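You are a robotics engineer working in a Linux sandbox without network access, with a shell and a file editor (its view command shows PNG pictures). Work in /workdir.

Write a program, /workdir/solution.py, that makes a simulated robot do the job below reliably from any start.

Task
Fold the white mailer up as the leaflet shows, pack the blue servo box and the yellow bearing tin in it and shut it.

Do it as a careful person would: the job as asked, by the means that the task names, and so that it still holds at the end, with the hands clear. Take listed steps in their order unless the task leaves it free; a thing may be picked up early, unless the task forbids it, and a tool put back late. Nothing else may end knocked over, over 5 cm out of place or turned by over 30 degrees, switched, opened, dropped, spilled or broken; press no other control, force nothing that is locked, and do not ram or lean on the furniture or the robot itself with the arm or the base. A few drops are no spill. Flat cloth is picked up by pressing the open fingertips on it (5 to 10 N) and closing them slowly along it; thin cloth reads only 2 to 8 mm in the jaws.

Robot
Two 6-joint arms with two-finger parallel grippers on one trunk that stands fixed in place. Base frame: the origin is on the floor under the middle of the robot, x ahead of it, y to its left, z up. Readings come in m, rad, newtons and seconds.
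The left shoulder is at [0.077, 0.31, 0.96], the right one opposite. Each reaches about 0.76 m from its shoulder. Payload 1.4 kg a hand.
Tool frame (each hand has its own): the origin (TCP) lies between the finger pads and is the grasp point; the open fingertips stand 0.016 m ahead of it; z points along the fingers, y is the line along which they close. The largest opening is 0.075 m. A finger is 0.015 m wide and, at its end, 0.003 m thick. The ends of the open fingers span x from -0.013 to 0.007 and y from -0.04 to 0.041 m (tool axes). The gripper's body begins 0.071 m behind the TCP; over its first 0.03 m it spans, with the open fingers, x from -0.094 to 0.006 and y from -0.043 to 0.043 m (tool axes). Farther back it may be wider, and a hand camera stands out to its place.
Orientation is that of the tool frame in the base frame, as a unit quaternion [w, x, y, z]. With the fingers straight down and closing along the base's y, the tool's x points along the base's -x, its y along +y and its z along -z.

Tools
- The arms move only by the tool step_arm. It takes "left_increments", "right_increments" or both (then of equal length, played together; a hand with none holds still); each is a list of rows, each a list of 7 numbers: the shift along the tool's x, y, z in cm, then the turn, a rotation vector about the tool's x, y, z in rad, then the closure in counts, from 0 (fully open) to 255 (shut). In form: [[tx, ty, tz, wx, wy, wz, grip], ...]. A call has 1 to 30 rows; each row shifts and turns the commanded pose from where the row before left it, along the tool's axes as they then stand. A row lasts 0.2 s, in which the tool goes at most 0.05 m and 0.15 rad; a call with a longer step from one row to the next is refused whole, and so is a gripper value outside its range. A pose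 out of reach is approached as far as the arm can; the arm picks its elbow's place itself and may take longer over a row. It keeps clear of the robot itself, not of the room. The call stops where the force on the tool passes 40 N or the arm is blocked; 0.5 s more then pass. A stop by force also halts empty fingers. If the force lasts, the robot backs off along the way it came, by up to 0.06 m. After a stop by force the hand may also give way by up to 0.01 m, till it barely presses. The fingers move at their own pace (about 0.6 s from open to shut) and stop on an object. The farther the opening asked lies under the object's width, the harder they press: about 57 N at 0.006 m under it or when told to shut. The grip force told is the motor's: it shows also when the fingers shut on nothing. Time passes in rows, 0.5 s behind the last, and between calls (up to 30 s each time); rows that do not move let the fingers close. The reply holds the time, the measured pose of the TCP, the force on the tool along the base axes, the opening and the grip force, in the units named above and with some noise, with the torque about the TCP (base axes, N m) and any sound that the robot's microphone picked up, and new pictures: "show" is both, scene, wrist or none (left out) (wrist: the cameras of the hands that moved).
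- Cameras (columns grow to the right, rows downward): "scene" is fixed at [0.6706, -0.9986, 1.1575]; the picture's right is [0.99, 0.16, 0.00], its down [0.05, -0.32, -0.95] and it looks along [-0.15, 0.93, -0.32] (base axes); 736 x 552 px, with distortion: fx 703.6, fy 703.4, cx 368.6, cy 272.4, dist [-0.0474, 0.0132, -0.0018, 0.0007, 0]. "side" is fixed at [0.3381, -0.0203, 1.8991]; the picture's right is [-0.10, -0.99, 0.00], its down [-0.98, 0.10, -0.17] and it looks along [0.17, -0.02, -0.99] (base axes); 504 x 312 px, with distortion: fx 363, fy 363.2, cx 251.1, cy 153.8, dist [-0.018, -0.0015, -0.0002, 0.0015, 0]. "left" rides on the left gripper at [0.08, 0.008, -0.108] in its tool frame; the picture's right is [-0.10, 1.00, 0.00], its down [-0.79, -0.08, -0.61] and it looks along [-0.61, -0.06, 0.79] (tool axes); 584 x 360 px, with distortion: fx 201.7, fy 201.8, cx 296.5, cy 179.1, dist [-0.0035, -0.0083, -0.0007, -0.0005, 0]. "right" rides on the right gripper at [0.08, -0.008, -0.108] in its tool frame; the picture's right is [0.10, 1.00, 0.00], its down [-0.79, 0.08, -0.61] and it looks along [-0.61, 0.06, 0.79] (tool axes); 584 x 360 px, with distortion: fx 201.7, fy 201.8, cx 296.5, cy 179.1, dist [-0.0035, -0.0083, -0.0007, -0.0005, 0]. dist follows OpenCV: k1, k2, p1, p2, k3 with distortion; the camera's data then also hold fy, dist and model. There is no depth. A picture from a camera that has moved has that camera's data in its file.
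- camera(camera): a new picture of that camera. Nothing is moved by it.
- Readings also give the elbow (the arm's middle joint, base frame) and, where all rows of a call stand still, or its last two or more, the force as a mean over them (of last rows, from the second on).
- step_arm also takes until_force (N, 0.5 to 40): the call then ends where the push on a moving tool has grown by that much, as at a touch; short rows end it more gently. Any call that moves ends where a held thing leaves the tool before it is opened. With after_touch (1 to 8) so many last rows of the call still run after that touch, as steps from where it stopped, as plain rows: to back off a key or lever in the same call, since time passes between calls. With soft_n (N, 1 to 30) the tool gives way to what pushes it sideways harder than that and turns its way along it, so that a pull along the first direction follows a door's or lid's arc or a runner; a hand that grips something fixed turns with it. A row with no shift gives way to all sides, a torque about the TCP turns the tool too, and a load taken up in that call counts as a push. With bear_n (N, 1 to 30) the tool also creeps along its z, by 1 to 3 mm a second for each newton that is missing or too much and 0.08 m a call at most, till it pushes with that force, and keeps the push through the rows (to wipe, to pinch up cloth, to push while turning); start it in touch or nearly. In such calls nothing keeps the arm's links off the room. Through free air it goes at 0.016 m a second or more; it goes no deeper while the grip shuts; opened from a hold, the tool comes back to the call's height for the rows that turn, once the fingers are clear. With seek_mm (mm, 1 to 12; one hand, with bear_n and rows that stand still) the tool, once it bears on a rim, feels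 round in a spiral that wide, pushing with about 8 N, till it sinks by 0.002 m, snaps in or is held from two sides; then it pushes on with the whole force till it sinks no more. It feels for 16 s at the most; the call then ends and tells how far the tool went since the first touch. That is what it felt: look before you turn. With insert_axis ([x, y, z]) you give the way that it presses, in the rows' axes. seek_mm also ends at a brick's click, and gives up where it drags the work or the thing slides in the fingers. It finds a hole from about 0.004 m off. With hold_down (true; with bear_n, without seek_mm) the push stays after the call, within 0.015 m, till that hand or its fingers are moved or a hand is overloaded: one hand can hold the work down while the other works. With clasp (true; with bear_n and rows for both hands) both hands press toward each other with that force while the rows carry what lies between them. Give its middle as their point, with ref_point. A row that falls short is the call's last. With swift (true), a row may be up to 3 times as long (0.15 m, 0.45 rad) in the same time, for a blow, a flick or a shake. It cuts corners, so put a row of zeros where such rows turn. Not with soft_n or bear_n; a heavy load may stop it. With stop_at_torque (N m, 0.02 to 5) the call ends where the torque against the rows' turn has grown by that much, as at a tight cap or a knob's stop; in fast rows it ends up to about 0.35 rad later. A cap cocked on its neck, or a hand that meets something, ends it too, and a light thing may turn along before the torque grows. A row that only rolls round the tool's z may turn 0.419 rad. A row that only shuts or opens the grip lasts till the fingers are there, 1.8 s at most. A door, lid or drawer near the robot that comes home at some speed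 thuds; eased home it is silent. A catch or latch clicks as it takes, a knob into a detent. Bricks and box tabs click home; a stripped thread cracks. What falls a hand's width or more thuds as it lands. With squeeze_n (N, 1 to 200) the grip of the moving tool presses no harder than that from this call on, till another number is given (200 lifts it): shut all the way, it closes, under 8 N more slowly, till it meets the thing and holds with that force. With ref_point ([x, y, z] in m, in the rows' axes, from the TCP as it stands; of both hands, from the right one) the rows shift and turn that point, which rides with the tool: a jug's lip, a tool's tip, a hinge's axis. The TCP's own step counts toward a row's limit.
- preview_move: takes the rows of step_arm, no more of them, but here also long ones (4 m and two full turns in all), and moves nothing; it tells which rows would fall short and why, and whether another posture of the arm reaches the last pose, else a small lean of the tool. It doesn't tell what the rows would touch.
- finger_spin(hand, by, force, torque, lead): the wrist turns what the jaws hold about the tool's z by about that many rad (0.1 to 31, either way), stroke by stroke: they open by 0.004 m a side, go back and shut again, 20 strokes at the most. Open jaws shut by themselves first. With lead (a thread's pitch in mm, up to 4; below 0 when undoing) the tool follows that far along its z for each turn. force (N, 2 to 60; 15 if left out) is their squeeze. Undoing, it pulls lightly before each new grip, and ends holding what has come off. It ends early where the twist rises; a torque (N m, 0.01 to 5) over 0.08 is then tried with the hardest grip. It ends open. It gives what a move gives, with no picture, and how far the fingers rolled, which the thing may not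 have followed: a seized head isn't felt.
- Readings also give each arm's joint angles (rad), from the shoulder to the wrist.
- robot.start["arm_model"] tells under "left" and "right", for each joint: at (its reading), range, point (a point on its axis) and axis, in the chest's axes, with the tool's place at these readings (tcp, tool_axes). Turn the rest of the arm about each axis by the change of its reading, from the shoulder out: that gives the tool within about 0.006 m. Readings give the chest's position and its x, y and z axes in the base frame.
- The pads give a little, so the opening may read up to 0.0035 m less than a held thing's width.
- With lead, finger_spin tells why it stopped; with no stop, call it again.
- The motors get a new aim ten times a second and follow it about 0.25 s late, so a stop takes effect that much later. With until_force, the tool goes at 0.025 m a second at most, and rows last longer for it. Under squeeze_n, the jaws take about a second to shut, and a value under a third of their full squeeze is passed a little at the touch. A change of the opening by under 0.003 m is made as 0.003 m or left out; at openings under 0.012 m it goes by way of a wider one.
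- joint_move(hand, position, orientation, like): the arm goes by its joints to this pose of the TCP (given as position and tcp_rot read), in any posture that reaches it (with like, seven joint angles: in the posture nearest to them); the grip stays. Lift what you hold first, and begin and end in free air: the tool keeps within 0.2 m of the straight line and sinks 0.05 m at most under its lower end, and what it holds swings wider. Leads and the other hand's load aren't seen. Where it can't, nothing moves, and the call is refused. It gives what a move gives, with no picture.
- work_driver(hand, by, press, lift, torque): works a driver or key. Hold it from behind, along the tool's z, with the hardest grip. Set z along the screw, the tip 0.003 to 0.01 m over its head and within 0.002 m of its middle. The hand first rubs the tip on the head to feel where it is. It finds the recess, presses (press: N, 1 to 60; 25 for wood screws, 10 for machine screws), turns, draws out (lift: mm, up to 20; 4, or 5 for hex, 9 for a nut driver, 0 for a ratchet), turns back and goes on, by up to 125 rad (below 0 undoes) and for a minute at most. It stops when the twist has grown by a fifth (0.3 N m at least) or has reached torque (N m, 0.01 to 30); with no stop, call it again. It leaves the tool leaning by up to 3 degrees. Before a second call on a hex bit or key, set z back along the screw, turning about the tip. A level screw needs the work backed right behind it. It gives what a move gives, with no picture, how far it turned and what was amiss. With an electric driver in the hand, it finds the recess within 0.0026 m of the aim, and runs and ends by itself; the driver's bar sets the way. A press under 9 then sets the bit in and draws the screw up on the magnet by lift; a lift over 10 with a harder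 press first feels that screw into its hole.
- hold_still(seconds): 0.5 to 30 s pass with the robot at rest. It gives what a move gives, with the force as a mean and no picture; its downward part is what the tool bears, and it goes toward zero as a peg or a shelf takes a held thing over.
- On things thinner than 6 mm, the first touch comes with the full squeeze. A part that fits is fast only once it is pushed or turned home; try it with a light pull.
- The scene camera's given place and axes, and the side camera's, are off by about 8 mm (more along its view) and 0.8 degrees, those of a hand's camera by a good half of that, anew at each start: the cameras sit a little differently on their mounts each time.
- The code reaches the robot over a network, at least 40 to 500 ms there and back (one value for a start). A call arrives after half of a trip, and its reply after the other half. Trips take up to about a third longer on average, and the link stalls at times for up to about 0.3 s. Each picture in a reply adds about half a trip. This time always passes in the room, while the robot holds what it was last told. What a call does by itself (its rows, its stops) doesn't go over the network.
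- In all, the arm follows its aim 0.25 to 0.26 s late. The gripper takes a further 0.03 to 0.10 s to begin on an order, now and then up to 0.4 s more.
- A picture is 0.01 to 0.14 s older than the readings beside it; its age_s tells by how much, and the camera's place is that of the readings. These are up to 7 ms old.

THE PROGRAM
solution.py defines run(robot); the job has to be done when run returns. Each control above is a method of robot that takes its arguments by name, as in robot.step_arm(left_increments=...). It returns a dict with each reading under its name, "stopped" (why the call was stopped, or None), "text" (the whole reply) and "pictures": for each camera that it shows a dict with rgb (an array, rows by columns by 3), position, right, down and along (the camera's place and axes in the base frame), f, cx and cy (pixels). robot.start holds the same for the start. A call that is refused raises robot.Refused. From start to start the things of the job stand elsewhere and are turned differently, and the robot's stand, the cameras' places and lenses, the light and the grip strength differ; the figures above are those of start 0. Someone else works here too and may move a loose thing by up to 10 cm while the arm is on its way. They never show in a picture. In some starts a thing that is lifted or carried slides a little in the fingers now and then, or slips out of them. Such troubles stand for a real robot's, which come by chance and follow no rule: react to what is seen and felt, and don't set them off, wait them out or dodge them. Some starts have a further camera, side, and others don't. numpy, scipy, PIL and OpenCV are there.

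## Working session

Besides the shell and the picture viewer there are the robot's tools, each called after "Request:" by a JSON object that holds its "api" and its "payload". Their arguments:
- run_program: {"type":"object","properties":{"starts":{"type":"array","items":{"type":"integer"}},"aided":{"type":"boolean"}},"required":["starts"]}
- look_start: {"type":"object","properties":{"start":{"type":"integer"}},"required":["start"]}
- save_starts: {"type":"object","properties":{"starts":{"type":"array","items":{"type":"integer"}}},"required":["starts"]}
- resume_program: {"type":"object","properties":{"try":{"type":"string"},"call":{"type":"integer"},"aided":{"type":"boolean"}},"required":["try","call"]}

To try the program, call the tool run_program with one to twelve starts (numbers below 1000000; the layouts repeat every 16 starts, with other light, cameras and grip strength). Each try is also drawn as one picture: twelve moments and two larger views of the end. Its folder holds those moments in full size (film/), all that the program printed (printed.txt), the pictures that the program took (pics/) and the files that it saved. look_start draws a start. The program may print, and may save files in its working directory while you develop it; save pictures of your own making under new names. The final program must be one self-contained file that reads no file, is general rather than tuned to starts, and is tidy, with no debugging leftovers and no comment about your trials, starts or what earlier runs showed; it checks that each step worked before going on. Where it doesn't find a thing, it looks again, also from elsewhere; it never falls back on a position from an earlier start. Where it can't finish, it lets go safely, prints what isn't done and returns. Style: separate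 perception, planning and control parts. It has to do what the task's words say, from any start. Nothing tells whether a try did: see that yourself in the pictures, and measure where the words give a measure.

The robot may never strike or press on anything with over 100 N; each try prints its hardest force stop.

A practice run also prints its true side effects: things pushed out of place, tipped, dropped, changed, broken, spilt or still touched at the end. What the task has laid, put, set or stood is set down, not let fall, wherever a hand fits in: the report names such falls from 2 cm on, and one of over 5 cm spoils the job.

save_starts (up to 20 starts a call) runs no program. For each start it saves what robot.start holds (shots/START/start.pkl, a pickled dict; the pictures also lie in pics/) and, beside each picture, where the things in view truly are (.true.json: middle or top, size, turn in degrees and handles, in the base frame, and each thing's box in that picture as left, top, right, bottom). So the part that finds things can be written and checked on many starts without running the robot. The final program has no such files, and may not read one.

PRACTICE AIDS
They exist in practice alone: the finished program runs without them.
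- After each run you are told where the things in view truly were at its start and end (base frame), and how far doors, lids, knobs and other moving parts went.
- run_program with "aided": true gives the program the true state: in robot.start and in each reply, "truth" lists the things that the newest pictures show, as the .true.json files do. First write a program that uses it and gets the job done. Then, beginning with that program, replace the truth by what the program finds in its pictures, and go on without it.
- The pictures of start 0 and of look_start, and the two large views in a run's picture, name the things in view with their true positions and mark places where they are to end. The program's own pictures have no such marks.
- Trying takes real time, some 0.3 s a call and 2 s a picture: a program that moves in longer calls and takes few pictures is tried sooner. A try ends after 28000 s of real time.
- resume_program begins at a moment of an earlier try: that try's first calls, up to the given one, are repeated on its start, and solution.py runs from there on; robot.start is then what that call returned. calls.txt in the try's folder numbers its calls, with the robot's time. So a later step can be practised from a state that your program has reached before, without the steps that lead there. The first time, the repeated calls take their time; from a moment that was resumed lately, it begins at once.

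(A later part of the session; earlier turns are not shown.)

```bash
cd /workdir; cat src/80_job.py
```

```text
# ======================================================================================
# Control: the job
# ======================================================================================

class Job:
    """The steps of the job, each checked by sight, touch or sound and tried again if it failed."""

    TRIES = 7

    def __init__(self, robot):
        self.hands = Hands(robot)
        self.ways_off, self.places, self.locked = {}, {}, set()
        self.mailer = self.table = self.views = None

    def at(self, hand):
        return Layout(self.mailer, hand)

    def ready(self, hand, nearer=0):
        """The hand's resting place beside the mailer; beside where it belongs, if it lies far off."""
        place = on_table(*np.clip(self.mailer.place[:2, 3], (0.37, -0.06), (0.44, 0.06)),
                         np.clip(wrap(yaw_of(self.mailer.place) + np.pi / 2), -0.15, 0.15) - np.pi / 2)
        return ready_way(Layout(Mailer(place), hand), nearer)

    def move(self, hand, way, squeeze=None, carrying=False):
        """Take a hand along a way, first off the mailer if it holds it."""
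        off = self.ways_off.pop(hand)[1] if hand in self.ways_off else []
        self.hands.move({hand: off + way}, squeeze, carrying)

    def holding(self, hand):
        return self.ways_off[hand][0] if hand in self.ways_off else None

    def pinched(self, hand, part, width, off):
        """Make sure that the jaws have a part of the mailer this thick between them."""
        if not self.hands.grips(hand, width, 0.0015 + width / 4):
            raise Hindered(f"the {part} is not in the {hand} jaws")
        self.ways_off[hand] = (part, off)

    def grip_lid(self, hand, ways=None):
        if self.holding(hand) != "lid":
            on, off = ways or lid_hold_way(self.at(hand))
            self.move(hand, on, 200)
            self.pinched(hand, "lid", BOARD, off)

    def grip_front_wall(self, hand):
        if self.holding(hand) != "front wall":
            on, off = front_wall_hold_way(self.at(hand))
            self.move(hand, on, 45)
            self.pinched(hand, "front wall", BOARD, off)

    def grip_wing(self, hand):
        """Fold a wing against the lid and hold it there, while the other hand holds the lid."""
        to, fold, off = wing_way(self.at(hand))
        self.move(hand, to, 12)
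        self.hands.move({hand: fold, OTHER[hand]: bracing(self.hands.goal[OTHER[hand]], fold)})
        self.pinched(hand, "wing", 2 * BOARD + 0.002, off)

    def grip_both_wings(self):
        """Take hold of both folded wings at once, so that the two pushes balance."""
        self.release(*HANDS)
        ways = {hand: wing_way(self.at(hand)) for hand in HANDS}
        self.hands.move({hand: to + fold for hand, (to, fold, _) in ways.items()}, 12)
        for hand, (_, _, off) in ways.items():
            self.pinched(hand, "wing", 2 * BOARD + 0.002, off)

    def press(self, hand, kind):
        """Press the mailer to the table, unless the hand does so in this way already."""
        if self.holding(hand) != kind:
            on, off = plan_hold(self.hands.arms[hand], self.at(hand), kind)
            self.move(hand, on)
            self.ways_off[hand] = (kind, off)

    def relieve(self, hand):
        """Let a hand that holds the mailer stay where it has got to, so that it does not strain against the other."""
        lack, (kind, off) = self.hands.lack(hand) * [1, 1, 0], self.ways_off[hand]
        if np.linalg.norm(lack) > 0.008:
            for way in off:
                way.tool = pose(-lack) @ way.tool
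            self.hands.move({hand: Way(pose(-0.7 * lack) @ self.hands.goal[hand].tool, step=0.006)})

    def release(self, *hands):
        self.hands.move({hand: self.ways_off.pop(hand)[1] + [self.ready(hand)]
                         for hand in hands if hand in self.ways_off})

    def back_off(self):
        """Loosen the jaws and draw both hands back from whatever they touch."""
        for hand in sorted(HANDS, key=lambda hand: hand in self.ways_off):
            width = self.hands.width(hand)
            here = Way(self.hands.tool(hand), min(width + 0.02, OPENING) if width > 0.0012 else 0, rest=2)
            ways = [[here, withdrawn(here, far, step=0.015), raised(withdrawn(here, far), 30)] for far in (70, 40, 15)]
            if hand in self.ways_off:
                ways.insert(0, self.ways_off.pop(hand)[1])
            for way in ways:
                try:
                    self.move(hand, way)
                    break
                except Hindered:
                    continue

    def gather(self):
        """Bring the free hands to their places beside the mailer."""
        for _ in range(2):
            try:
                free = [hand for hand in HANDS if hand not in self.ways_off]
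                return self.hands.move({hand: [self.ready(hand).tool, self.ready(hand)] for hand in free})
            except Hindered:
                self.back_off()

    def pictures(self):
        """What the room's cameras and those of the free hands show."""
        self.views = [self.hands.look(camera) for camera in self.hands.cameras if camera not in self.ways_off]
        return self.views

    def other_pictures(self):
        """What the cameras show from one pair of other poses after another."""
        self.release(*HANDS)
        for vantage in (lambda hand: self.ready(hand, nearer=75), park_pose, lookout_pose):
            with suppress(Hindered):
                self.hands.move({hand: vantage(hand) for hand in HANDS})
                self.hands.pause()
                yield self.pictures()

    def look(self, aim=None):
        """Bring the mailer's place and angles up to date, after an action that aimed at some angles."""
        self.gather()
        locked = [crease for hand in self.locked for crease in self.at(hand).named(LOCKED) if hand in crease]
        for views in chain([self.pictures()], self.other_pictures()):
            if mailer := track(views, self.mailer, aim or {}, locked):
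                self.mailer = mailer
                return
        raise Unfinished("finding the mailer again")

    def find(self, thing, views):
        """Bring a thing's place up to date from these pictures, or else from others."""
        for views in chain([views], self.other_pictures()):
            if (place := find_thing(views, thing, self.mailer)) is not None:
                self.places[thing] = place
                return
        raise Unfinished(f"finding the {thing.name}")

    def attempt(self, goal, act):
        try:
            act()
        except Hindered as reason:
            print(f"While {goal}: {reason}.")
            self.back_off()

    def achieve(self, goal, done, act, aim=None, check=None):
        """Act, and look what came of it, till a goal is reached."""
        for _ in range(self.TRIES):
            if done():
                return
            self.attempt(goal, act)
            check() if check else self.look(aim)
        if not done():
            raise Unfinished(goal)

    def bend(self, crease, least, act, aim):
        self.achieve(f"folding the {crease}", lambda: self.mailer.angles[crease] >= least, act, aim)

    # ---- making room

    def find_blank(self):
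        """Find the flat mailer and the table, and calibrate the cameras and the arms on the way."""
        def act():
            place, views = survey(self.hands)
            self.mailer, self.table = Mailer(place), Table(views, place)

        self.achieve("finding the flat mailer", lambda: self.mailer, act, check=self.hands.pause)

    def make_room(self):
        """Move the things aside and slide the blank between the hands."""
        for thing in THINGS:
            self.shift(thing)
        self.look()
        self.place_mailer(work_place(self.table, 0.39, 0.085, 0.28), (20, 10, 4))

    def shift(self, thing):
        """Take a thing out of the hands' way, to where it can be picked up for packing."""
        def check():
            self.hands.move({hand: park_pose(hand) for hand in HANDS})
            self.find(thing, self.pictures())

        def act():
            grip, lean = self.pick(hand, thing, (PACKING_LEAN, 15, 0, 45))
            self.carry(hand, thing, grip, *shift_ways(thing, grip, goal @ grasp_for(thing, lean)))

        check()
        hand = "left" if self.places[thing][1, 3] > 0 else "right"
        goal = parking(self.hands.arms[hand], thing, self.places[thing], self.mailer, self.table)
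        self.achieve(f"moving the {thing.name} aside", lambda: gap(self.places[thing], goal)[0] < 0.03, act, check=check)

    def pick(self, hand, thing, leans):
        """Grip a thing, once a look from above has shown that it lies where it was seen."""
        for _ in range(4):
            seen = self.places[thing]
            self.move(hand, pick_way(plan_pick(self.hands.arms[hand], thing, seen, leans)[0])[:1])
            self.find(thing, [self.hands.look(hand)])
            if gap(seen, self.places[thing])[0] < 0.02:
                break
        grip, lean = plan_pick(self.hands.arms[hand], thing, self.places[thing], leans, self.hands.goal[hand].tool)
        self.move(hand, pick_way(grip), squeeze=20)
        if not self.holds(hand, thing):
            raise Hindered(f"the {thing.name} is not in the jaws")
        return grip, lean

    def holds(self, hand, thing):
        return self.hands.grips(hand, thing.size[1] - 0.001, 0.005)

    def carry(self, hand, thing, grip, way, off):
        """Take a gripped thing along a way and let it go; if that fails, set it down where it came from."""
        try:
            self.move(hand, way, carrying=True)
        except Hindered:
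            if self.holds(hand, thing):
                reached = np.argmin([gap(point.tool, self.hands.tool(hand))[0] for point in way])
                down, off = put_way(thing, grip, 15)
                self.move(hand, way[:reached][::-1] + down, carrying=True)
                self.move(hand, off)
            raise
        self.move(hand, off)

    def place_mailer(self, goal, slack):
        """Slide the mailer to where the hands can work on it."""
        def near():
            off = inverse(goal) @ self.mailer.place
            return (np.abs([*(1000 * off[:2, 3]), deg(yaw_of(off))]) < slack).all()

        def slide():
            self.release(*HANDS)
            end = goal
            if self.mailer.angles["back wall"] < 45:
                ways, end = plan_slide(self.hands.arms, self.mailer, goal, self.table)
                self.hands.move({hand: way[:-3] for hand, way in ways.items()}, squeeze=30)
                self.hands.settle(*HANDS)
                self.hands.move({hand: way[-3:] for hand, way in ways.items()})
            else:
                hand, ways = plan_drag(self.hands.arms, self.mailer)
                self.grip_lid(hand, ways)
                on, off = lid_hold_way(Layout(Mailer(goal, self.mailer.angles), hand))
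                self.hands.move({hand: Way(on[-1].tool, 0, step=0.01, rest=2)})
                self.hands.settle(hand)
                self.ways_off[hand] = ("lid", off)
                self.release(hand)
            self.mailer = Mailer(end, self.mailer.angles)

        self.achieve("sliding the mailer into reach", near, slide)

    def keep_in_reach(self):
        self.place_mailer(work_place(self.table, 0.405), (23, 22, 6))

    # ---- folding

    def score(self, hand):
        """Bend an inner wall of the flat blank up a little, so that a finger gets under it."""
        def act():
            self.place_mailer(work_place(self.table, 0.39, 0.085, 0.28), (30, 22, 8))
            self.move(hand, plan_score(self.hands.arms[hand], self.at(hand)), 8)

        self.achieve(f"bending up the {hand} inner wall", lambda: self.at(hand).angle("inner wall") >= 16, act,
                     {f"{hand} inner wall": 23})

    def tip(self, wall):
        """Bend a wall's crease a little, so that a finger gets under the wall."""
        def act():
            grip, up, off = plan_tipping(self.hands.arms["left"], self.at("left"), wall)
            self.press("right", wall)
            self.move("left", grip + up, 30)
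            self.release("right")
            self.move("left", off)

        self.bend(wall, 15, act, {wall: 22, "tilt": 22 * (wall == "back wall")})

    def tip_walls(self):
        self.tip("front wall")
        self.place_mailer(work_place(self.table, 0.39, behind=0.28), (20, 20, 6))
        self.tip("back wall")

    def raise_walls(self):
        def lift_lid():
            self.press("right", "beside the lid's swing")
            self.move("left", lid_lift_way(self.at("left")))

        def back_wall():
            if self.mailer.place[0, 3] < 0.345:
                self.place_mailer(work_place(self.table, 0.36), (14, 45, 12))
            self.press("right", "on the side flap")
            self.move("left", back_wall_way(self.at("left")))
            self.release("right")

        def front_wall():
            self.place_mailer(work_place(self.table, 0.41), (16, 13, 5))
            self.press("right", "behind the front wall's swing")
            self.move("left", plan_front_wall(self.hands.arms["left"], self.at("left")))

        self.bend("back wall", 45, lift_lid, {"back wall": 54, "tilt": 0, "left lid wing": 20})
        self.bend("back wall", 76, back_wall, {"back wall": 84, "tilt": 0, "left back ear": -15, "right back ear": -15})
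        self.bend("front wall", 72, front_wall, {"front wall": 80, "left front ear": -15, "right front ear": -15})

    def fold_ears(self, hand, least=70):
        def act():
            self.steady(OTHER[hand])
            at, radius = self.at(hand), next(radii)
            for ear in open_ears():
                self.move(hand, ear_way(at, ear, radius))

        def open_ears():
            return [ear for ear in ("back ear", "front ear") if self.at(hand).angle(ear) < least]

        radii = cycle((39, 34, 42, 30))
        self.achieve(f"folding the {hand} ears", lambda: not open_ears(), act,
                     self.at(hand).named({"front ear": 81, "back ear": 83}))

    def stands(self, hand):
        """Whether a side wall is rolled over and stays so."""
        return self.at(hand).angle("outer wall") > 76 and inner_wall_slope(self.at(hand)) > 245

    def steady(self, hand):
        """Hold the mailer down with one hand while the other works."""
        self.keep_in_reach()
        self.release(OTHER[hand])
        if self.holding(hand) != "behind the front wall's swing":
            self.press(hand, "on the floor")

    def raise_side(self, hand):
        """Bend the creases of an outer wall so that it stays half up, where the ears cannot jam it."""
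        def lift():
            self.steady(OTHER[hand])
            self.move(hand, side_lift_way(self.at(hand)), 12)

        def crease():
            self.achieve(f"lifting the {hand} side flap", lambda: inner_wall_slope(self.at(hand)) > 48, lift, lifted)
            self.steady(OTHER[hand])
            grip, bending, off = ridge_crease_way(self.at(hand))
            self.move(hand, grip, 22)
            self.move(hand, bending + off, 50)

        def stand_up():
            self.steady(OTHER[hand])
            self.move(hand, side_stand_way(self.at(hand)), 12)

        named = self.at(hand).named
        lifted = named({"outer wall": 32})
        if self.at(hand).angle("wall top") < 20:
            self.bend(f"{hand} outer wall", 20, lift, lifted)
        self.bend(f"{hand} wall top", 40, crease, named({"outer wall": 10, "wall top": 49}))
        self.bend(f"{hand} outer wall", 35, stand_up, named({"outer wall": 45}))

    def lock_side(self, hand):
        """Roll an inner wall over the ears and work it down till both its tabs have clicked."""
        def roll():
            self.keep_in_reach()
            at = self.at(hand)
            if self.locked:
                self.steady(OTHER[hand])
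            else:
                self.grip_front_wall(OTHER[hand])
                self.move(hand, upright_way(at) + [self.ready(hand)])
            if self.stands(hand):
                self.move(hand, side_straddle_way(at), 10)
            else:
                self.hands.clicks = 0
                self.move(hand, side_raise_way(at) + side_roll_way(at), 10)
            squeezing, tipping = side_lock_way(at)
            self.ways_off[hand] = ("side wall", side_leave_way(at))
            for _ in range(6):
                home = self.hands.clicks >= 2
                self.hands.move({hand: squeezing}, 35)
                if not self.hands.grips(hand, 3 * BOARD + 0.001, 0.004):
                    raise Hindered("the double wall is not in the jaws")
                self.release(OTHER[hand])
                self.hands.move({hand: tipping})
                if home:
                    self.locked.add(hand)
                    self.mailer = self.mailer.folded(angles)
                    break
            self.release(hand)

        angles = self.at(hand).named(LOCKED)
        self.achieve(f"locking the {hand} side wall", lambda: hand in self.locked, roll, angles)
        self.attempt(f"seating the {hand} inner wall", lambda: self.move(hand, flatten_rim_way(self.at(hand))))
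        self.look()

    def pack(self, thing):
        def check():
            self.look()
            self.find(thing, self.views)

        def act():
            self.keep_in_reach()
            self.release(*HANDS)
            hand = "left" if self.places[thing][1, 3] > self.mailer.place[1, 3] else "right"
            taken = [footprint(other, self.places[other], self.mailer) for other in THINGS if other is not thing]
            slot = free_slot(thing, np.vstack(taken))
            grip, _ = self.pick(hand, thing, (PACKING_LEAN, 20))
            self.carry(hand, thing, grip, *pack_ways(self.mailer, hand, thing, grip, slot))

        self.achieve(f"packing the {thing.name}", lambda: lies_inside(thing, self.places[thing], self.mailer), act,
                     check=check)

    def fold_wings(self):
        """Fold both wings against the lid; the left hand goes on holding its wing and the lid."""
        def flat():
            return [hand for hand in HANDS if self.at(hand).angle("lid wing") < 85]

        def act():
            self.keep_in_reach()
            if flat():
                holder = flat()[0]
                self.grip_lid(holder)
                self.grip_wing(OTHER[holder])
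                self.grip_wing(holder)
            else:
                self.grip_both_wings()
            for hand in HANDS:
                self.relieve(hand)
            self.release("right")

        self.achieve("folding the lid's wings", lambda: not flat() and self.holding("left") == "wing", act,
                     {"left lid wing": 172, "right lid wing": 103})

    def fold_tuck(self):
        """Fold the tuck flap right in against the lid, which the left hand holds, and keep it so."""
        at = self.at("right")
        self.move("right", tuck_way(at), 10)
        for press in (7, 9, 11):
            if self.hands.lack("right")[2] < -0.008:
                self.move("right", [wedge(at, 0, 113, press, rest=2)])
        if self.hands.lack("right")[2] < -0.016:
            raise Hindered("the tuck flap does not fold in")
        self.move("right", [wedge(at, 0, 113, 3, rest=1)])
        self.release("left")

    def swing_lid(self, way):
        """Lead the tuck flap in behind the front wall, with the box held down."""
        self.press("left", "on the rim")
        self.move("right", way, 10)
        self.release("left")

    def shut(self):
        """Crease the tuck flap, fold the wings and lead all three into the box with the lid."""
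        def crease_tuck():
            self.keep_in_reach()
            self.grip_lid("left")
            self.move("right", tuck_crease_way(self.at("right")), 200)

        def close():
            lid = self.mailer.angles["lid"]
            if lid <= 30:
                self.place_mailer(work_place(self.table, 0.402), (18, 18, 4.5))
                self.bend("tuck flap", 25, crease_tuck, {"tuck flap": 36})
                self.fold_wings()
                self.fold_tuck()
                self.swing_lid(swing_way(self.at("right")))
            elif lid < 64:
                self.swing_lid(half_shut_tuck_way(self.at("right")) + swing_way(self.at("right"), lid + 4))
            self.move("right", shut_way(self.at("right")))

        self.bend("lid", 85, close, {"lid": 90, "tuck flap": 88, "left lid wing": 103})

    def steps(self):
        """The job's steps in the leaflet's order, by name."""
        return [("finding the mailer", self.find_blank),
                ("making room", self.make_room),
                ("bending the inner walls", lambda: [self.score(hand) for hand in ("right", "left")]),
                ("bending the front and back walls", self.tip_walls),
                ("standing up the front and back walls", self.raise_walls),
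                ("folding in the ears", lambda: [self.fold_ears(hand) for hand in HANDS]),
                ("raising the outer walls", lambda: [self.raise_side(hand) for hand in ("right", "left")]),
                ("locking the left inner wall", lambda: self.lock_side("left")),
                ("locking the right inner wall", lambda: self.lock_side("right")),
                ("packing the box and the tin", lambda: [self.pack(thing) for thing in THINGS]),
                ("shutting the lid", self.shut)]

    def let_go(self):
        """Leave whatever the hands touch and bring them clear."""
        with suppress(Hindered, self.hands.robot.Refused):
            self.back_off()
            if self.mailer:
                self.gather()


def run(robot):
    job = Job(robot)
    steps = job.steps()
    for k, (_, step) in enumerate(steps):
        try:
            step()
        except (Unfinished, Hindered, robot.Refused) as reason:
            job.let_go()
            print(f"Gave up ({reason}). Not done: {'; '.join(name for name, _ in steps[k:])}.")
            return
    print("The mailer is folded, packed and shut.")
```

```bash
cd /workdir; cat src/55_folds.py
```

```text
# ======================================================================================
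# Planning: the ways that hold, fold, pack and shut the mailer
# ======================================================================================

class Layout:
    """A frame on the mailer in which ways are laid out, in mm, degrees and newtons.

    Ways are written for the left hand and the mailer's left side; the right hand takes
    their mirror image.
    """

    def __init__(self, mailer, hand, frame=np.eye(4)):
        self.mailer, self.hand, self.frame = mailer, hand, frame

    def named(self, angles):
        """These angles, with the creases of this hand's side under their full names."""
        return {name if name in self.mailer.angles else f"{self.hand} {name}": angle for name, angle in angles.items()}

    def angle(self, crease):
        return self.mailer.angles[crease if crease in PANELS else f"{self.hand} {crease}"]

    def crease(self, name):
        walls = {wall: self.angle(wall) for wall in ("front wall", "back wall")}
        return crease_frame(name if name in PANELS else f"left {name}", walls)

    def within(self, frame):
        return Layout(self.mailer, self.hand, self.frame @ frame)

    def way(self, tip, R, gap=0, push=(0, 0, 0), step=12, rest=0, twist=(0, 0, 0)):
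        flip = -SIDE[self.hand]
        frame = self.mailer.place @ np.diag([flip, 1, 1, 1]) @ self.frame
        tool = frame @ tip_at(mm(*tip), R) @ np.diag([1, flip, 1, 1])
        return Way(tool, gap / 1000, frame[:3, :3] @ push, step / 1000, rest, twist=flip * frame[:3, :3] @ twist)

    def behind(self, crease, along, radius, angle, off, R, push=0, inward=0, sideways=0, **pace):
        """Shut fingertips behind a flap that stands at an angle, pushing it on round its crease."""
        frame, turn = self.crease(crease), rot_x(rad(angle))
        tip = 1000 * apply(frame, mm(along, 0, 1.5) + turn @ mm(0, radius, -off))
        return self.way(tip, R, 0, frame[:3, :3] @ turn @ [sideways, -inward, push], **pace)


FREE = 1000 * Way.FREE


def seconds(time):
    """The rows that a rest of this length takes."""
    return int(5 * time)


def raised(way, height, **pace):
    return Way(pose(mm(0, 0, height)) @ way.tool, way.opening, **pace)


def withdrawn(way, distance, **pace):
    return Way(way.tool @ pose(mm(0, 0, -distance)), way.opening, **pace)


def ready_way(at, nearer=0):
    """Beside the mailer and above its walls, with the hand's camera on it."""
    return at.way((nearer - 190, -25 - nearer / 4, 140 + nearer / 4), leaning(0, 42 - nearer / 10, -90), step=FREE,
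                  rest=2)


def hold_way(at, x, y, R, force):
    """A shut hand comes down on a flat panel and presses it to the table; and its way off."""
    def tip(height, push=0, x=x, y=y, **pace):
        return at.way((x, y, 3 + height + 1000 * tip_drop(R)), R, push=(0, 0, -push), **pace)

    return ([tip(95, x=min(x, -60), y=-25, step=FREE), tip(25, step=25), tip(0, 1, step=7), tip(0, force, rest=1)],
            [tip(0, 1), tip(12, step=8), tip(95, x=min(x, -75), y=-25, step=25)])


# Each hold's place, attitude and force; the later ones are for a mailer close to the robot.
HOLDS = {"front wall": [(-55, -78, leaning(35, 17, 35), 14), (-55, -78, leaning(15, 14, 15), 14)],
         "back wall": [(-55, 80, leaning(15, 14), 14)],
         "beside the lid's swing": [(-70, -5, leaning(30, 38, 84), 13), (-138, -15, leaning(-10, 15, -165), 15)],
         "on the side flap": [(-145, -20, leaning(8, 33, -90), 15), (-145, -16, leaning(0, 33, -90), 15)],
         "behind the front wall's swing": [(-35, 20, leaning(15, 35, 25), 16)],
         "on the floor": [(-33, 7, leaning(16, 30, 26), 16)]}


def plan_hold(arm, at, kind):
    """The first hold of a kind that keeps well off the robot's trunk, else the freest."""
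    if kind == "on the rim":
        return rim_hold_way(at)
    return max((hold_way(at, *hold) for hold in HOLDS[kind]), key=lambda ways: min(ease(arm, ways[0]), 1.6))


def score_way(at, tilt, flip):
    """One finger is drawn up to an inner wall's edge and takes it up, while the other holds the blank down."""
    at, R = at.within(at.crease("inner wall")), rot_y(rad(tilt)) @ rot_z(np.pi * flip) @ DOWN

    def jaws(turn, gap, push=(0, 0), out=0, z=0, **pace):
        heel, turn = [0, out - 25.5, z + max(3, -1.38 * turn)], rot_x(rad(turn))
        return at.way(heel + turn @ [0, 41.5, 6.3 * abs(R[2, 0])], turn @ R, gap, (0, *push), **pace)

    return [jaws(-8, 75, out=15, z=60, step=FREE), jaws(-8, 75, out=15, z=25, step=25),
            jaws(-8, 75, (0, -1.5), 15, step=8, rest=1), jaws(-8, 75, (-1.2, -1.2), step=4, rest=2),
            jaws(-2.3, 75, (-0.5, -3), step=4), jaws(-1.5, 75, (0, -16), rest=2), jaws(-1.5, 45, (0, -16), rest=5),
            jaws(7, 45, (0, -16), step=6), jaws(48, 45, (0, -16), rest=seconds(3)),
            jaws(48, 75, (0, -3), step=20, rest=2), jaws(48, 75, z=30, step=20), jaws(24, 75, z=70, step=FREE)]


def plan_score(arm, at):
    """The way to bend an inner wall up with the hand as upright as its reach allows."""
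    return first_free(arm, (score_way(at, tilt, flip) for tilt in sorted(range(-35, 36, 5), key=abs)
                            for flip in (0, 1)))[0]


def tipping_way(at, wall, tilt, peak):
    """While a wall is held to the table the blank is tipped up by an inner wall, which bends that wall's crease.

    Returns the way to the grip, the way up and half back, and the way off for when the wall is let go.
    """
    crease = at.crease(wall) @ pose(UP * BOARD / 2)

    def jaws(middle, lean, gap, angle=0, **pace):
        tipped = at.within(crease @ pose(R=rot_x(rad(-angle))) @ inverse(crease))
        return side_jaws(tipped, middle, lean, gap, along=34 if wall == "front wall" else -20, tilt=tilt, **pace)

    def grip(angle, rest=0):
        return jaws((90, 25), 45, 0, angle, step=15, rest=rest)

    return ([jaws((145, 75), 50, 34, step=FREE), jaws((142, 38), 55, 34, step=20), jaws((140, 23), 55, 34, rest=1),
             jaws((98, 22), 55, 34, rest=1), jaws((93, 23), 50, 20), grip(0, 5)],
            [grip(peak / 3), grip(peak / 1.5), grip(peak, seconds(2.5)), grip(0.75 * peak), grip(peak / 2)],
            [grip(peak / 4), grip(0), jaws((93, 24), 50, 34, rest=2), jaws((140, 45), 52, 34, step=15),
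             jaws((150, 85), 50, 34, step=25)])


def plan_tipping(arm, at, wall):
    """The way to tip the blank farthest that the arm takes freely."""
    peaks, tilts = ((66, 58, 50), range(0, -31, -6)) if wall == "front wall" else ((50,), (20, 15, 25, 10, 30))
    return max((tipping_way(at, wall, tilt, peak) for peak in peaks for tilt in tilts),
               key=lambda ways: min(ease(arm, sum(ways, [])), 1.2))


def behind_lid(at, angle, along=-60, off=8, lean=60, push=1.2, **more):
    R = leaning(10 - 10 * min(angle / 60, 1), lean, -85)
    return at.behind("back wall", along, 124, angle, off, R, push, **more)


def lid_lift_way(at):
    """A finger slips under the raised lid and tips lid and back wall up."""
    start = max(at.angle("back wall") - 16, 7)
    entry = behind_lid(at, start, -165, 0, 55, 0, step=20, rest=1)
    return [raised(entry, 60), entry, behind_lid(at, start, -112, 0, 58, 0),
            behind_lid(at, start + 10, -90, 2, 64, 0.6),
            behind_lid(at, start + 22, -70, 6, 68),
            *[behind_lid(at, angle, lean=lean) for angle, lean in ((50, 70), (70, 65))],
            behind_lid(at, 90), behind_lid(at, 108, rest=seconds(2.5)), *lid_leave_way(at, (90, 70, 48))]


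def lid_leave_way(at, angles):
    return [*[behind_lid(at, angle, push=0, step=25) for angle in angles],
            behind_lid(at, angles[-1], -170, push=0, step=25)]


def back_wall_way(at):
    """The back wall is led over by the lid, then pressed well past upright, as it springs back."""
    start = min(at.angle("back wall") - 12, 70)

    def on_wall(angle, radius, push, inward=0, **pace):
        along, *slant = (np.interp(radius, (47, 70, 90, 105), values) for values in
                         ((-30, -40, -50, -55), (-25, -18, -10, -5), (33, 40, 48, 54), (10, -17, -45, -65)))
        return at.behind("back wall", along, radius, angle, 7, leaning(*slant), push, inward, **pace)

    return [behind_lid(at, start, -170, push=0, step=FREE), behind_lid(at, start, push=0, step=25),
            *[behind_lid(at, angle) for angle in (70, 90, 110, 125)], behind_lid(at, 138, rest=2),
            on_wall(138, 105, 1.3, 0.8), on_wall(138, 90, 1.5, 1), on_wall(138, 70, 2, 1.3),
            on_wall(138, 47, 3, 1.8, rest=2), on_wall(146, 47, 8), on_wall(153, 47, 14, rest=seconds(4)),
            on_wall(140, 47, 3), on_wall(135, 70, 1, -0.5), on_wall(132, 105, 0.8, -0.5),
            *lid_leave_way(at, (125, 105, 85, 70))]


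def front_wall_way(at, bearing):
    """The front wall is pushed well past upright, as it springs back."""
    now = at.angle("front wall")

    def on_wall(angle, radius, off, push=0, **pace):
        toward = np.interp(angle, (55, 132), (bearing, 14))
        return at.behind("front wall", 42, radius, angle, off, leaning(toward, 42, toward - 8), push,
                         inward=-0.6 * (0 < push < 3), **pace)

    under = [on_wall(12, 74, 8, step=6, rest=1),
             on_wall(max(now, 23), 54, 15, 0.7, rest=1)] if now < 45 else [on_wall(now - 22, 54, 12)]
    rise = [on_wall(angle, radius, off, push) for angle, radius, off, push in (
        (38, 52, 13, 1.5), (55, 50, 10, 2), (75, 51, 7, 2.3), (95, 51, 7, 2.4), (115, 51, 7, 2.4),
        (132, 49, 7, 2.4), (146, 47, 7, 8)) if angle > now + 5]
    rise[1].slack = 0.015
    back = [on_wall(angle, 49, 7, step=25) for angle in (110, 80, 66)]
    return [raised(under[0], 85), raised(under[0], 20, step=0.025), *under, *rise,
            on_wall(153, 47, 7, 14, rest=seconds(3.5)), on_wall(138, 48, 7, 2), *back,
            raised(back[-1], 65, step=0.025)]


def plan_front_wall(arm, at):
    """The way with the finger as far under the front wall as the robot's trunk allows."""
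    return first_free(arm, (front_wall_way(at, bearing) for bearing in (45, 39, 33, 27)), 0.8)[0]


def front_wall_hold_way(at):
    """The jaws hold the front wall upright and press the box to the table; and their way off.

    Where the wall leans out, its ears stand too high for a side wall to roll over them.
    """
    def jaws(y, z, gap, push=0, x=-45, **pace):
        return at.way((x, y, z), rot_x(rad(1.5)) @ leaning(0, 25), gap, (0, 0, -push), **pace)

    return ([jaws(-63, 105, 56, x=-70, step=FREE), jaws(-63, 75, 56), jaws(-63, 28, 56), jaws(-57, 28, 0, rest=6),
             jaws(-57, 28, 0, 14, rest=1)],
            [jaws(-57, 28, 0, 1), jaws(-60, 30, 40, rest=3), jaws(-60, 75, 40, step=20),
             jaws(-60, 105, 40, x=-70, step=FREE)])


def upright_way(at):
    """The back wall, which gives a little when its ears are folded, is pushed upright."""
    return [behind_lid(at, 62, -175, push=0, step=FREE), behind_lid(at, 62, push=0, step=25),
            behind_lid(at, 80, push=0.3),
            behind_lid(at, 93, push=0.6, rest=3), *lid_leave_way(at, (68,))]


def ear_way(at, ear, radius):
    """An ear is pushed round toward its wall, as it springs back.

    The finger pushes low down, so that the wall stays up, and rises on the way, so that the ear
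    does not scrape over the side flap.
    """
    def on_ear(angle, push=0, **pace):
        along = 72 + np.interp(angle, (0, 30, 60, 100, 147), (0, 6, 8, 6, 0))
        if ear == "front ear":
            return at.behind(ear, -along, radius, angle, 8, leaning(np.interp(angle, (0, 100), (20, -5)), 40), push,
                             **pace)
        R = leaning(np.interp(angle, (0, 60, 90), (-5, 28, 40)), np.interp(angle, (90, 140), (45, 55)), -88)
        return at.behind(ear, along, radius, angle, 8, R, push, **pace)

    first, last = at.angle(ear) - 26, 147 if ear == "front ear" else 156
    angles = np.linspace(first, last, int((last - first) / 25) + 2)
    sweep = [on_ear(angle, np.interp(angle, (first, first + 20, 120, 143), (0, 30, 34, 55)) / radius)
             for angle in angles]
    sweep[-1].rest, sweep[np.searchsorted(angles, 50)].slack = seconds(2.5), 0.02
    back = [on_ear(angle, step=25) for angle in (110, 65)]
    if ear == "front ear":
        return [raised(sweep[0], 65), *sweep, *back, raised(back[-1], 75, step=0.025)]
    outward = at.way((-1, 0, 0), DOWN).tool[:3, 3] - at.way((0, 0, 0), DOWN).tool[:3, 3]
    beside = Way(pose(45 * outward) @ sweep[0].tool, 0, step=0.025)
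    return [at.way((-170, 0, 95), leaning(0, 45, -60), step=FREE), raised(beside, 30), beside, *sweep, *back,
            at.way((-170, -5, 95), leaning(20, 45, -70), step=25)]


def side_jaws(at, middle, lean, gap, push=(0, 0), along=-19, tilt=24, step=8, **more):
    """Jaws that close across a side wall; places are (outward, upward) from its lowest crease."""
    R = rot_x(rad(-lean)) @ rot_y(rad(-tilt)) @ DOWN
    return at.within(at.crease("outer wall")).way((along, *middle), R, gap, (0, *push), step, **more)


def upper_finger(at, tip, lean, gap, push=(0, 0), **more):
    return side_jaws(at, tip + polar(gap / 2, -lean), lean, gap, push, **more)


def ridge(outer):
    """The outer wall's upper crease at this angle of the wall."""
    return polar(59, outer) + [0, 1.5]


def side_finger(at, spot, angle=0, push=(0, 0), lean=55, **pace):
    """Shut fingertips at a spot that turns with the outer wall, as their push does."""
    turn = rot_z(rad(angle))[:2, :2]
    return side_jaws(at, turn @ spot + [0, 1.5], lean, 0, turn @ push, tilt=angle / 4, **pace)


def side_lift_way(at):
    """A finger slips under the raised inner wall and bends the outer wall's crease.

    It bears on the inner wall's root, as that crease would give way otherwise.
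    """
    return [side_finger(at, (145, 70), lean=50, step=FREE), side_finger(at, (142, 27), lean=50, step=25),
            side_finger(at, (138, 8), lean=50), side_finger(at, (100, 8), 0, (-0.5, 0), lean=50),
            side_finger(at, (72, 8), 0, (-1.5, 0.3), rest=1),
            *[side_finger(at, (72, 7), angle, (-1.2, push), lean=58, rest=rest)
              for angle, push, rest in ((12, 1.8, 1), (30, 1.3, 0), (50, 1.2, 0), (70, 1.2, 5))],
            side_finger(at, (76, 0), 45, step=15), side_finger(at, (80, 0), 28, step=15),
            side_finger(at, (125, 85), lean=45, step=20)]


def side_stand_way(at):
    """A finger slips under the outer wall's ridge and pushes the wall upright, from where it springs back half way."""
    return [side_finger(at, (115, 70), step=FREE), side_finger(at, (100, 27), step=25), side_finger(at, (90, 7)),
            side_finger(at, (66, 7), 0, (-0.5, 0)), side_finger(at, (54, 8), 0, (-1.2, 0.3), rest=1),
            *[side_finger(at, (50, -4.5), angle, (0, push), rest=rest) for angle, push, rest in (
                (25, 1.2, 0), (45, 1.2, 0), (68, 1.5, 0), (90, 2.2, seconds(2)), (65, 0, 0), (35, 0, 0))],
            side_finger(at, (105, 70), step=25)]
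< truncated lines 293-298 >
...he way off.
    """
    def jaws(middle, lean, gap, press=0, **pace):
        return side_jaws(at, middle, lean, gap, (-press / 3, -press), along=-36, tilt=17, **pace)

    def astride(outer, bearing, depth, gap, **pace):
        return jaws(ridge(outer) - polar(depth, bearing), 90 - bearing, gap, **pace)

    outer, bearing = at.angle("outer wall"), min(inner_wall_slope(at), 72)
    depth = min(9, (ridge(outer)[1] - polar(20, bearing)[0] - 9) / np.sin(rad(bearing)))
    return ([astride(outer, bearing, -78, 40, step=FREE), astride(outer, bearing, depth, 40, step=12, rest=2),
             jaws((55, 20), 25, 30), jaws((57, 12), 16, 23, 1, rest=1), jaws((57, 6), 13, 22, 2, step=4),
             jaws((57, 6), 13, 22, 6, rest=1), jaws((57, 4), 16, 0, 8, rest=6)],
            [jaws((57, 4), 16, 0, 8, rest=2), jaws((57, 4), 2, 0, 6, rest=1),
             jaws((57, 4), -12, 0, 6, rest=seconds(2))],
            [astride(8, 103, -3, 35, rest=2), side_jaws(at, (66, 100), 5, 35, along=-45, step=20)])


def inner_wall_slope(at):
    return sum(at.angle(crease) for crease in SIDE_CREASES)


def round_side(at, angles, low, high, push=(0, 0), room=(0, 0), **pace):
    """One finger behind the outer wall, low mm up it, and one behind the inner wall, high mm up it."""
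    outer, top, inner = np.cumsum(angles)
    below = polar(low, outer) + [0, 1.5] + polar(2 + room[0], outer - 90)
    above = ridge(outer) + polar(6.9, top) + polar(high, inner) + polar(2 + room[1], inner - 90)
    span = below - above
    lean = min(deg(np.arctan2(-span[1], span[0])), 57)
    over_table = (above[1] - 14) / np.sin(rad(lean)) if lean > 45 else np.inf
    return upper_finger(at, above, lean, min(np.hypot(*span), over_table, 72), push, **pace)


def side_raise_way(at):
    """The outer wall goes up, with the inner wall leaning in from its top."""
    now = np.array([at.angle(crease) for crease in SIDE_CREASES])
    start = round_side(at, now, 50, 42, room=(10, 16), step=15, rest=1)
    way = [withdrawn(start, 55), start]
    for outer in np.arange(80, now[0] + 4, -15)[::-1]:
        bent = np.minimum((outer - now[0]) / 30, 1)
        angles = [outer, *(now[1:] + bent * (np.maximum(now[1:], (58, 12)) - now[1:]))]
        way.append(round_side(at, angles, 43, 43, (-outer / 80, 0), (0, max(outer - 40, 0) / 5)))
    return way + [round_side(at, (90, 60, 12), 42, 45, (-2, 0), (0, 8), rest=2)]


def side_roll_way(at):
    """The inner wall is rolled over the ears and down."""
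    return [round_side(at, (90, 75, 22), 42, 45, (-2, -0.5), rest=2),
            round_side(at, (90, 80, 40), 38, 42, (-2, -1), rest=2),
            round_side(at, (90, 80, 62), 28, 45, (-1, -1), rest=2),
            round_side(at, (90, 78, 78), 14, 48, (0, -1), rest=2),
            side_jaws(at, (-8, 12), 0, 28, (0, -1), rest=1)]


def side_straddle_way(at):
    """The jaws come down over a side wall that is rolled over already."""
    return [side_jaws(at, (-8, 100), 0, 60, step=FREE), side_jaws(at, (-8, 20), 0, 60, step=12),
            side_jaws(at, (-8, 14), 0, 28, (0, -1), rest=1)]


def side_lock_way(at):
    """The double wall is squeezed till its tabs stand over their slots; tipping the jaws inward draws them down.

    Returns the squeezing and the tipping.
    """
    def jaws(gap, press=0, lean=0, twist=0, **pace):
        return side_jaws(at, (-3.5, 14), lean, gap, (0, -press), twist=(twist, 0, 0), **pace)

    return ([jaws(0, 2, rest=8)],
            [jaws(0, 12, -3, 0.4), jaws(0, 12, -12, 1.5, rest=2), jaws(0, 2, -12, 1.5, rest=1),
             jaws(20, 1, -8, 0.3, rest=1), jaws(17)])


def side_leave_way(at):
    """The jaws open wide enough for a wall that springs apart, and rise."""
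    return [side_jaws(at, (-3.5, 23), 0, 75, rest=3), side_jaws(at, (8, 55), 0, 75, step=15),
            side_jaws(at, (8, 100), 0, 75, step=20)]


def on_lid(at, angle=0):
    """A frame on the lid's hinge, with z up the lid and y out of its back."""
    return at.within(pose(mm(0, 56.5, 60.5), rot_x(rad(angle))))


def lid_jaws(at, x, y, gap, push=(0, 0, 0), **pace):
    """Jaws that close across the upright lid from its side: the front finger x mm out from the wing's crease."""
    return on_lid(at).way((-87.3 - x, y + gap / 2, 60), leaning(0, 60, 180), gap, push, **pace)


def lid_hold_way(at, askew=0):
    """A hand grips the raised lid over its wing, which squares the lid to jaws that come askew; and its way off."""
    slant = rad(at.angle("back wall") - 90)
    spot = pose(mm(-87.3, 56.5, 120.5))
    lid = at.within(pose(mm(-87.3, 56.5, 1.5) + rot_x(slant) @ mm(0, 0, 119),
                         rot_z(rad(askew)) @ rot_x(slant / 2)) @ inverse(spot))
    gap = 70 if askew or slant < -0.06 else 44
    return ([lid_jaws(lid, 100, -gap / 2, gap, step=FREE), lid_jaws(lid, 62, -gap / 2, gap, step=FREE),
             lid_jaws(lid, -25, -gap / 2, gap, step=15), lid_jaws(lid, -25, 0, 0, rest=4)],
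            [lid_jaws(lid, -25, -8 - gap / 2, gap, rest=2), lid_jaws(lid, 50, -8 - gap / 2, gap, step=20),
             lid_jaws(at, 100, -20, gap, step=FREE)])


def plan_drag(arms, mailer):
    """The hand that grips the lid most freely and squarely, and its ways on and off."""
    choices = [(hand, lid_hold_way(Layout(mailer, hand), askew), askew) for askew in (0, -12, 12, -24, 24, -34, 34)
               for hand in HANDS if mailer.angles[f"{hand} lid wing"] < 45]
    if not choices:
        raise Hindered("the wings are in the way")
    return max(choices, key=lambda choice: min(ease(arms[choice[0]], choice[1][0][1:]), 0.5) - abs(choice[2]) / 30)[:2]


def tuck_crease_way(at):
    """The jaws take the tuck flap from the side and bend it forward."""
    def jaws(angle, x, gap, radius=14, step=15, rest=0):
        frame = on_lid(at).within(pose(mm(0, 0, 109.8), rot_x(rad(angle))))
        return frame.way((-x, 0, radius), leaning(0, 60, 0), gap, step=step, rest=rest)

    return [jaws(0, 190, 40, 40, FREE), jaws(0, 110, 40, 30, 20), jaws(0, 52, 40), jaws(0, 52, 0, rest=5),
            jaws(25, 52, 0), jaws(50, 52, 0), jaws(75, 52, 0, rest=4), jaws(45, 52, 0), jaws(42, 52, 30, rest=2),
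            jaws(42, 120, 30, 40, 20), jaws(30, 180, 30, 40, FREE)]


def wing_way(at):
    """The front finger folds a wing against the lid, where the jaws then hold it.

    Returns the way to the wing, the folding, and the way off. A flat wing takes a hard push before it gives.
    """
    push = 3 * (at.angle("lid wing") < 45)
    fold = [lid_jaws(at, 38, 0, 20, (0, -push / 2, 0)), lid_jaws(at, 35, -9, 26, (0, -push, 0), rest=3),
            lid_jaws(at, 28, -20, 34, (0, -push / 1.5, 0)), lid_jaws(at, 12, -32, 44, (1.5, -1, 0), rest=2),
            lid_jaws(at, -10, -36, 48), lid_jaws(at, -28, -30, 42, rest=2), lid_jaws(at, -42, -20, 30),
            lid_jaws(at, -42, -3, 0, rest=seconds(2))]
    fold[3].slack = 0.017
    return ([lid_jaws(at, 100, 22, 16, step=FREE), lid_jaws(at, 38, 22, 16, rest=1)], fold,
            [lid_jaws(at, -42, -30, 36), lid_jaws(at, -30, -62, 75, rest=1), lid_jaws(at, 30, -62, 75, step=20),
             lid_jaws(at, 100, -50, 75, step=FREE)])


def bracing(hold, way):
    """The way of a hand that stays in its hold and takes up the pushes along the other hand's way."""
    return [Way(hold.tool, hold.opening, -point.push,
                twist=np.cross(apply(hold.tool, TIP) - apply(point.tool, TIP), point.push)) for point in way]


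def over_lid(slant):
    return rot_x(rad(slant)) @ rot_y(rad(-60)) @ DOWN


def wedge(at, lid, tuck, press=0, forward=0, x=25, radius=37, slant=-28, extra=0, **pace):
    """One finger behind the lid and one on the tuck flap, pressed over the crease between them."""
    on_tuck = [0, 109.8] + polar(radius, 90 + tuck) + polar(1.5, tuck)
    across = polar(1, slant)
    gap = max((1.5 - on_tuck[0]) / across[0], 16) + extra
    return on_lid(at, lid).way((-x, *(on_tuck + across * gap / 2)), over_lid(slant), gap, (0, -forward, -press), **pace)


def rim_hold_way(at, x=-92, y=-20):
    """A finger lies on a side wall's top and presses the box to the table; and its way off."""
    def tip(out, z, push=0, **pace):
        return at.way((x - out, y, z), leaning(0, 62, -90), push=(push / 10, 0, -push), **pace)

    return ([tip(48, 105, step=FREE), tip(0, 78), tip(0, 66, 1, step=5), tip(0, 66, 19, rest=1)],
            [tip(0, 66, 1), tip(5, 78), tip(58, 105, step=25)])


def flatten_rim_way(at):
    """A finger presses on the inner edge of a locked wall's top, which seats the inner wall fully."""
    return sum(rim_hold_way(at, -89, -28), [])


def tuck_way(at):
    """The jaws come down over the upright lid's top and fold the tuck flap in between them."""
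    return [at.way((-200, 30, 170), leaning(0, 40, -90), step=FREE),
            wedge(at, 0, -5, x=150, slant=-10, extra=8, step=FREE), wedge(at, 0, -5, slant=-10, extra=8, rest=2),
            wedge(at, 0, 45, 1, 1, extra=6, rest=2), wedge(at, 0, 70, 3, 1.5, extra=6, rest=2),
            wedge(at, 0, 90, 4, 1, extra=6, rest=2), wedge(at, 0, 113, 5, rest=2)]


def half_shut_tuck_way(at):
    """The jaws come down on a lid that has sprung back half way, and fold the tuck flap in again."""
    def jaws(lower, tuck, push=0, **more):
        forward, press = polar(push, tuck)
        return wedge(at, at.angle("lid") + lower, tuck, press, forward, radius=40,
                     slant=np.interp(tuck, (55, 90, 113), (-56, -39, -27)), **more)

    above = jaws(-10, 55, extra=6, rest=1)
    return [at.way((-200, 0, 170), leaning(0, 40, -90), step=FREE), raised(jaws(-10, 55, x=130, extra=6), 25),
            raised(above, 15), above,
            *[jaws(lower, tuck, push, step=8, rest=2) for lower, tuck, push in (
                (3, 60, 0), (7, 75, 0.7), (6, 90, 1.5), (4, 103, 2.4), (3, 113, 3.5))]]


def swing_way(at, start=0):
    """The lid swings down with the tuck flap held in, till that is behind the front wall."""
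    return [*[wedge(at, lid, 113, 4, 0.4, rest=1) for lid in (10, 22, 34, 46, 56, 64) if lid > start],
            lid_press(at, 74, 15, 46, 2.5, rest=1), lid_press(at, 78, 5, 58, 2.5, rest=1)]


def lid_press(at, lid, slant, gap, press=0, x=25, height=0, **pace):
    """The rear finger on the lid's back, with the other one clear of the front wall."""
    finger = 1000 * apply(on_lid(at, lid).frame, mm(-x, 4, 78)) + [0, 0, height]
    return at.way(finger - [0, *polar(gap / 2, slant)], over_lid(slant), gap, (0, 0, -press), **pace)


def shut_way(at):
    """The lid is pressed home."""
    return [*[lid_press(at, lid, 3, 58, press, rest=2) for lid, press in ((82, 2), (90, 3), (90, 8))],
            lid_press(at, 90, 3, 58, height=20), lid_press(at, 90, 3, 58, x=100, height=70, step=FREE)]


def grasp_for(thing, lean):
    """The tool's pose in a thing's frame when it holds the thing across its width."""
    R = leaning(0, lean)
    return tip_at(mm(thing.grip + 11 * R[0, 2], 0, 4 + 6 * R[0, 2]), R)


def pick_way(grip):
    """Down to a thing with open jaws, and the grip."""
    low = Way(grip, OPENING, step=0.01, rest=1)
    return [raised(low, 85, rest=2), raised(low, 38, step=0.025), low, Way(grip, 0, rest=7)]


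def plan_pick(arm, thing, place, leans, near=None):
    """The grasp that the arm takes most freely, turned much like the pose near: the tool's pose and its lean."""
    for lean in leans:
        grips = [place @ pose(R=rot_z(rad(turn))) @ grasp_for(thing, lean) for turn in thing.turns]
        scores = np.array([ease(arm, pick_way(grip)) for grip in grips])
        if scores.max() >= 0.6:
            turns = [0 if near is None else gap(grip, near)[1] for grip in grips]
            return grips[np.argmax(np.where(scores >= 0.6, np.minimum(scores, 4) - 10 * np.array(turns),
                                            -np.inf))], lean
    raise Hindered(f"the {thing.name} is out of reach")


def parking(arm, thing, place, mailer, table):
    """Where a thing should lie while the mailer is folded."""
    side = -SIDE[arm.hand]
    with suppress(Hindered):
        if side * place[1, 3] > 0.395 and plan_pick(arm, thing, place, [PACKING_LEAN]):
            return place
    x, y = (v.ravel() for v in np.meshgrid(np.arange(0.39, 0.52, 0.01), side * np.arange(0.36, 0.49, 0.01)))
    spots = np.column_stack([x, y, np.full(len(x), TABLE_Z)])
    to_blank = np.linalg.norm(spots[:, None] - apply(mailer.place, RIM), axis=2).min(1)
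    crowded = np.maximum(0.06 - table.room(spots), 0) + np.maximum(0.07 - to_blank, 0)
    cost = 20 * crowded + 5 * np.maximum(0.42 - abs(y), 0) + np.linalg.norm(spots - place[:3, 3], axis=1)
    spot = spots[cost.argmin()]
    return on_table(*spot[:2], np.arctan2(*(spot - arm_root(arm.hand))[1::-1]))


def put_way(thing, grip, height):
    """Down from a height till the thing stands; and the way off with the jaws loosened."""
    low, loose = Way(grip, 0, -2 * UP, step=0.006, rest=1), Way(grip, thing.size[1] + 0.009, rest=3)
    down = [raised(low, height, step=0.02), *([raised(low, 18, step=0.015)] if height > 30 else []), low]
    return down, [loose, withdrawn(raised(loose, 3), 75, step=0.015)]


def shift_ways(thing, grip, goal):
    """A held thing is carried just over the table to another place; and the way off."""
    down, off = put_way(thing, goal, 15)
    return [raised(Way(grip, 0), 15, step=0.01), *down], off


def footprint(thing, place, mailer):
    """Points all over a thing's under side, in mm in the mailer."""
    x, y = (v.ravel() for v in np.meshgrid(*[np.linspace(-0.5, 0.5, 9)] * 2))
    points = np.column_stack([x, y, 0 * x])[(np.hypot(x, y) <= 0.5) | (not thing.round)] * thing.size
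    return 1000 * apply(inverse(mailer.place) @ place, points)


def lies_inside(thing, place, mailer):
    return (abs(footprint(thing, place, mailer)[:, :2]) < (98, 63)).all()


def free_slot(thing, taken):
    """The thing's own place in the mailer, or the nearest one where it and the jaws keep off these points."""
    slots = np.array([(x, y) for x in range(-44, 45, 4) for y in range(-14, 15, 4)] + [thing.slot])
    apart = abs(slots[:, None] - np.reshape(taken, (-1, 3))[:, :2])
    clashes = (apart < 500 * thing.size[[1, 0]] + (12, 3)).all(2).sum(1)
    return slots[np.argmin(100 * clashes + np.linalg.norm(slots - thing.slot, axis=1))]


def pack_ways(mailer, hand, thing, grip, slot):
    """A held thing is carried low up to the mailer, over its front corner and in; and the way off."""
    def over(x, y, height=0, opening=0, **pace):
        place = mailer.place @ pose(mm(x, y, 3 + height), rot_z(np.pi / 2))
        return Way(place @ grasp_for(thing, PACKING_LEAN), opening, **pace)

    (x, y), beside = slot, 190 * SIDE[hand]
    down, off = put_way(thing, over(x, y).tool, 76)
    return ([raised(Way(grip, 0), 22, step=0.012), over(beside, y - 35, 20), over(beside, y - 35, 82, step=0.025),
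             over(x, y - 35, 80, step=0.025), *down],
            [*off, over(x, y - 50, 92, off[0].opening)])


PACKING_LEAN = 32
```

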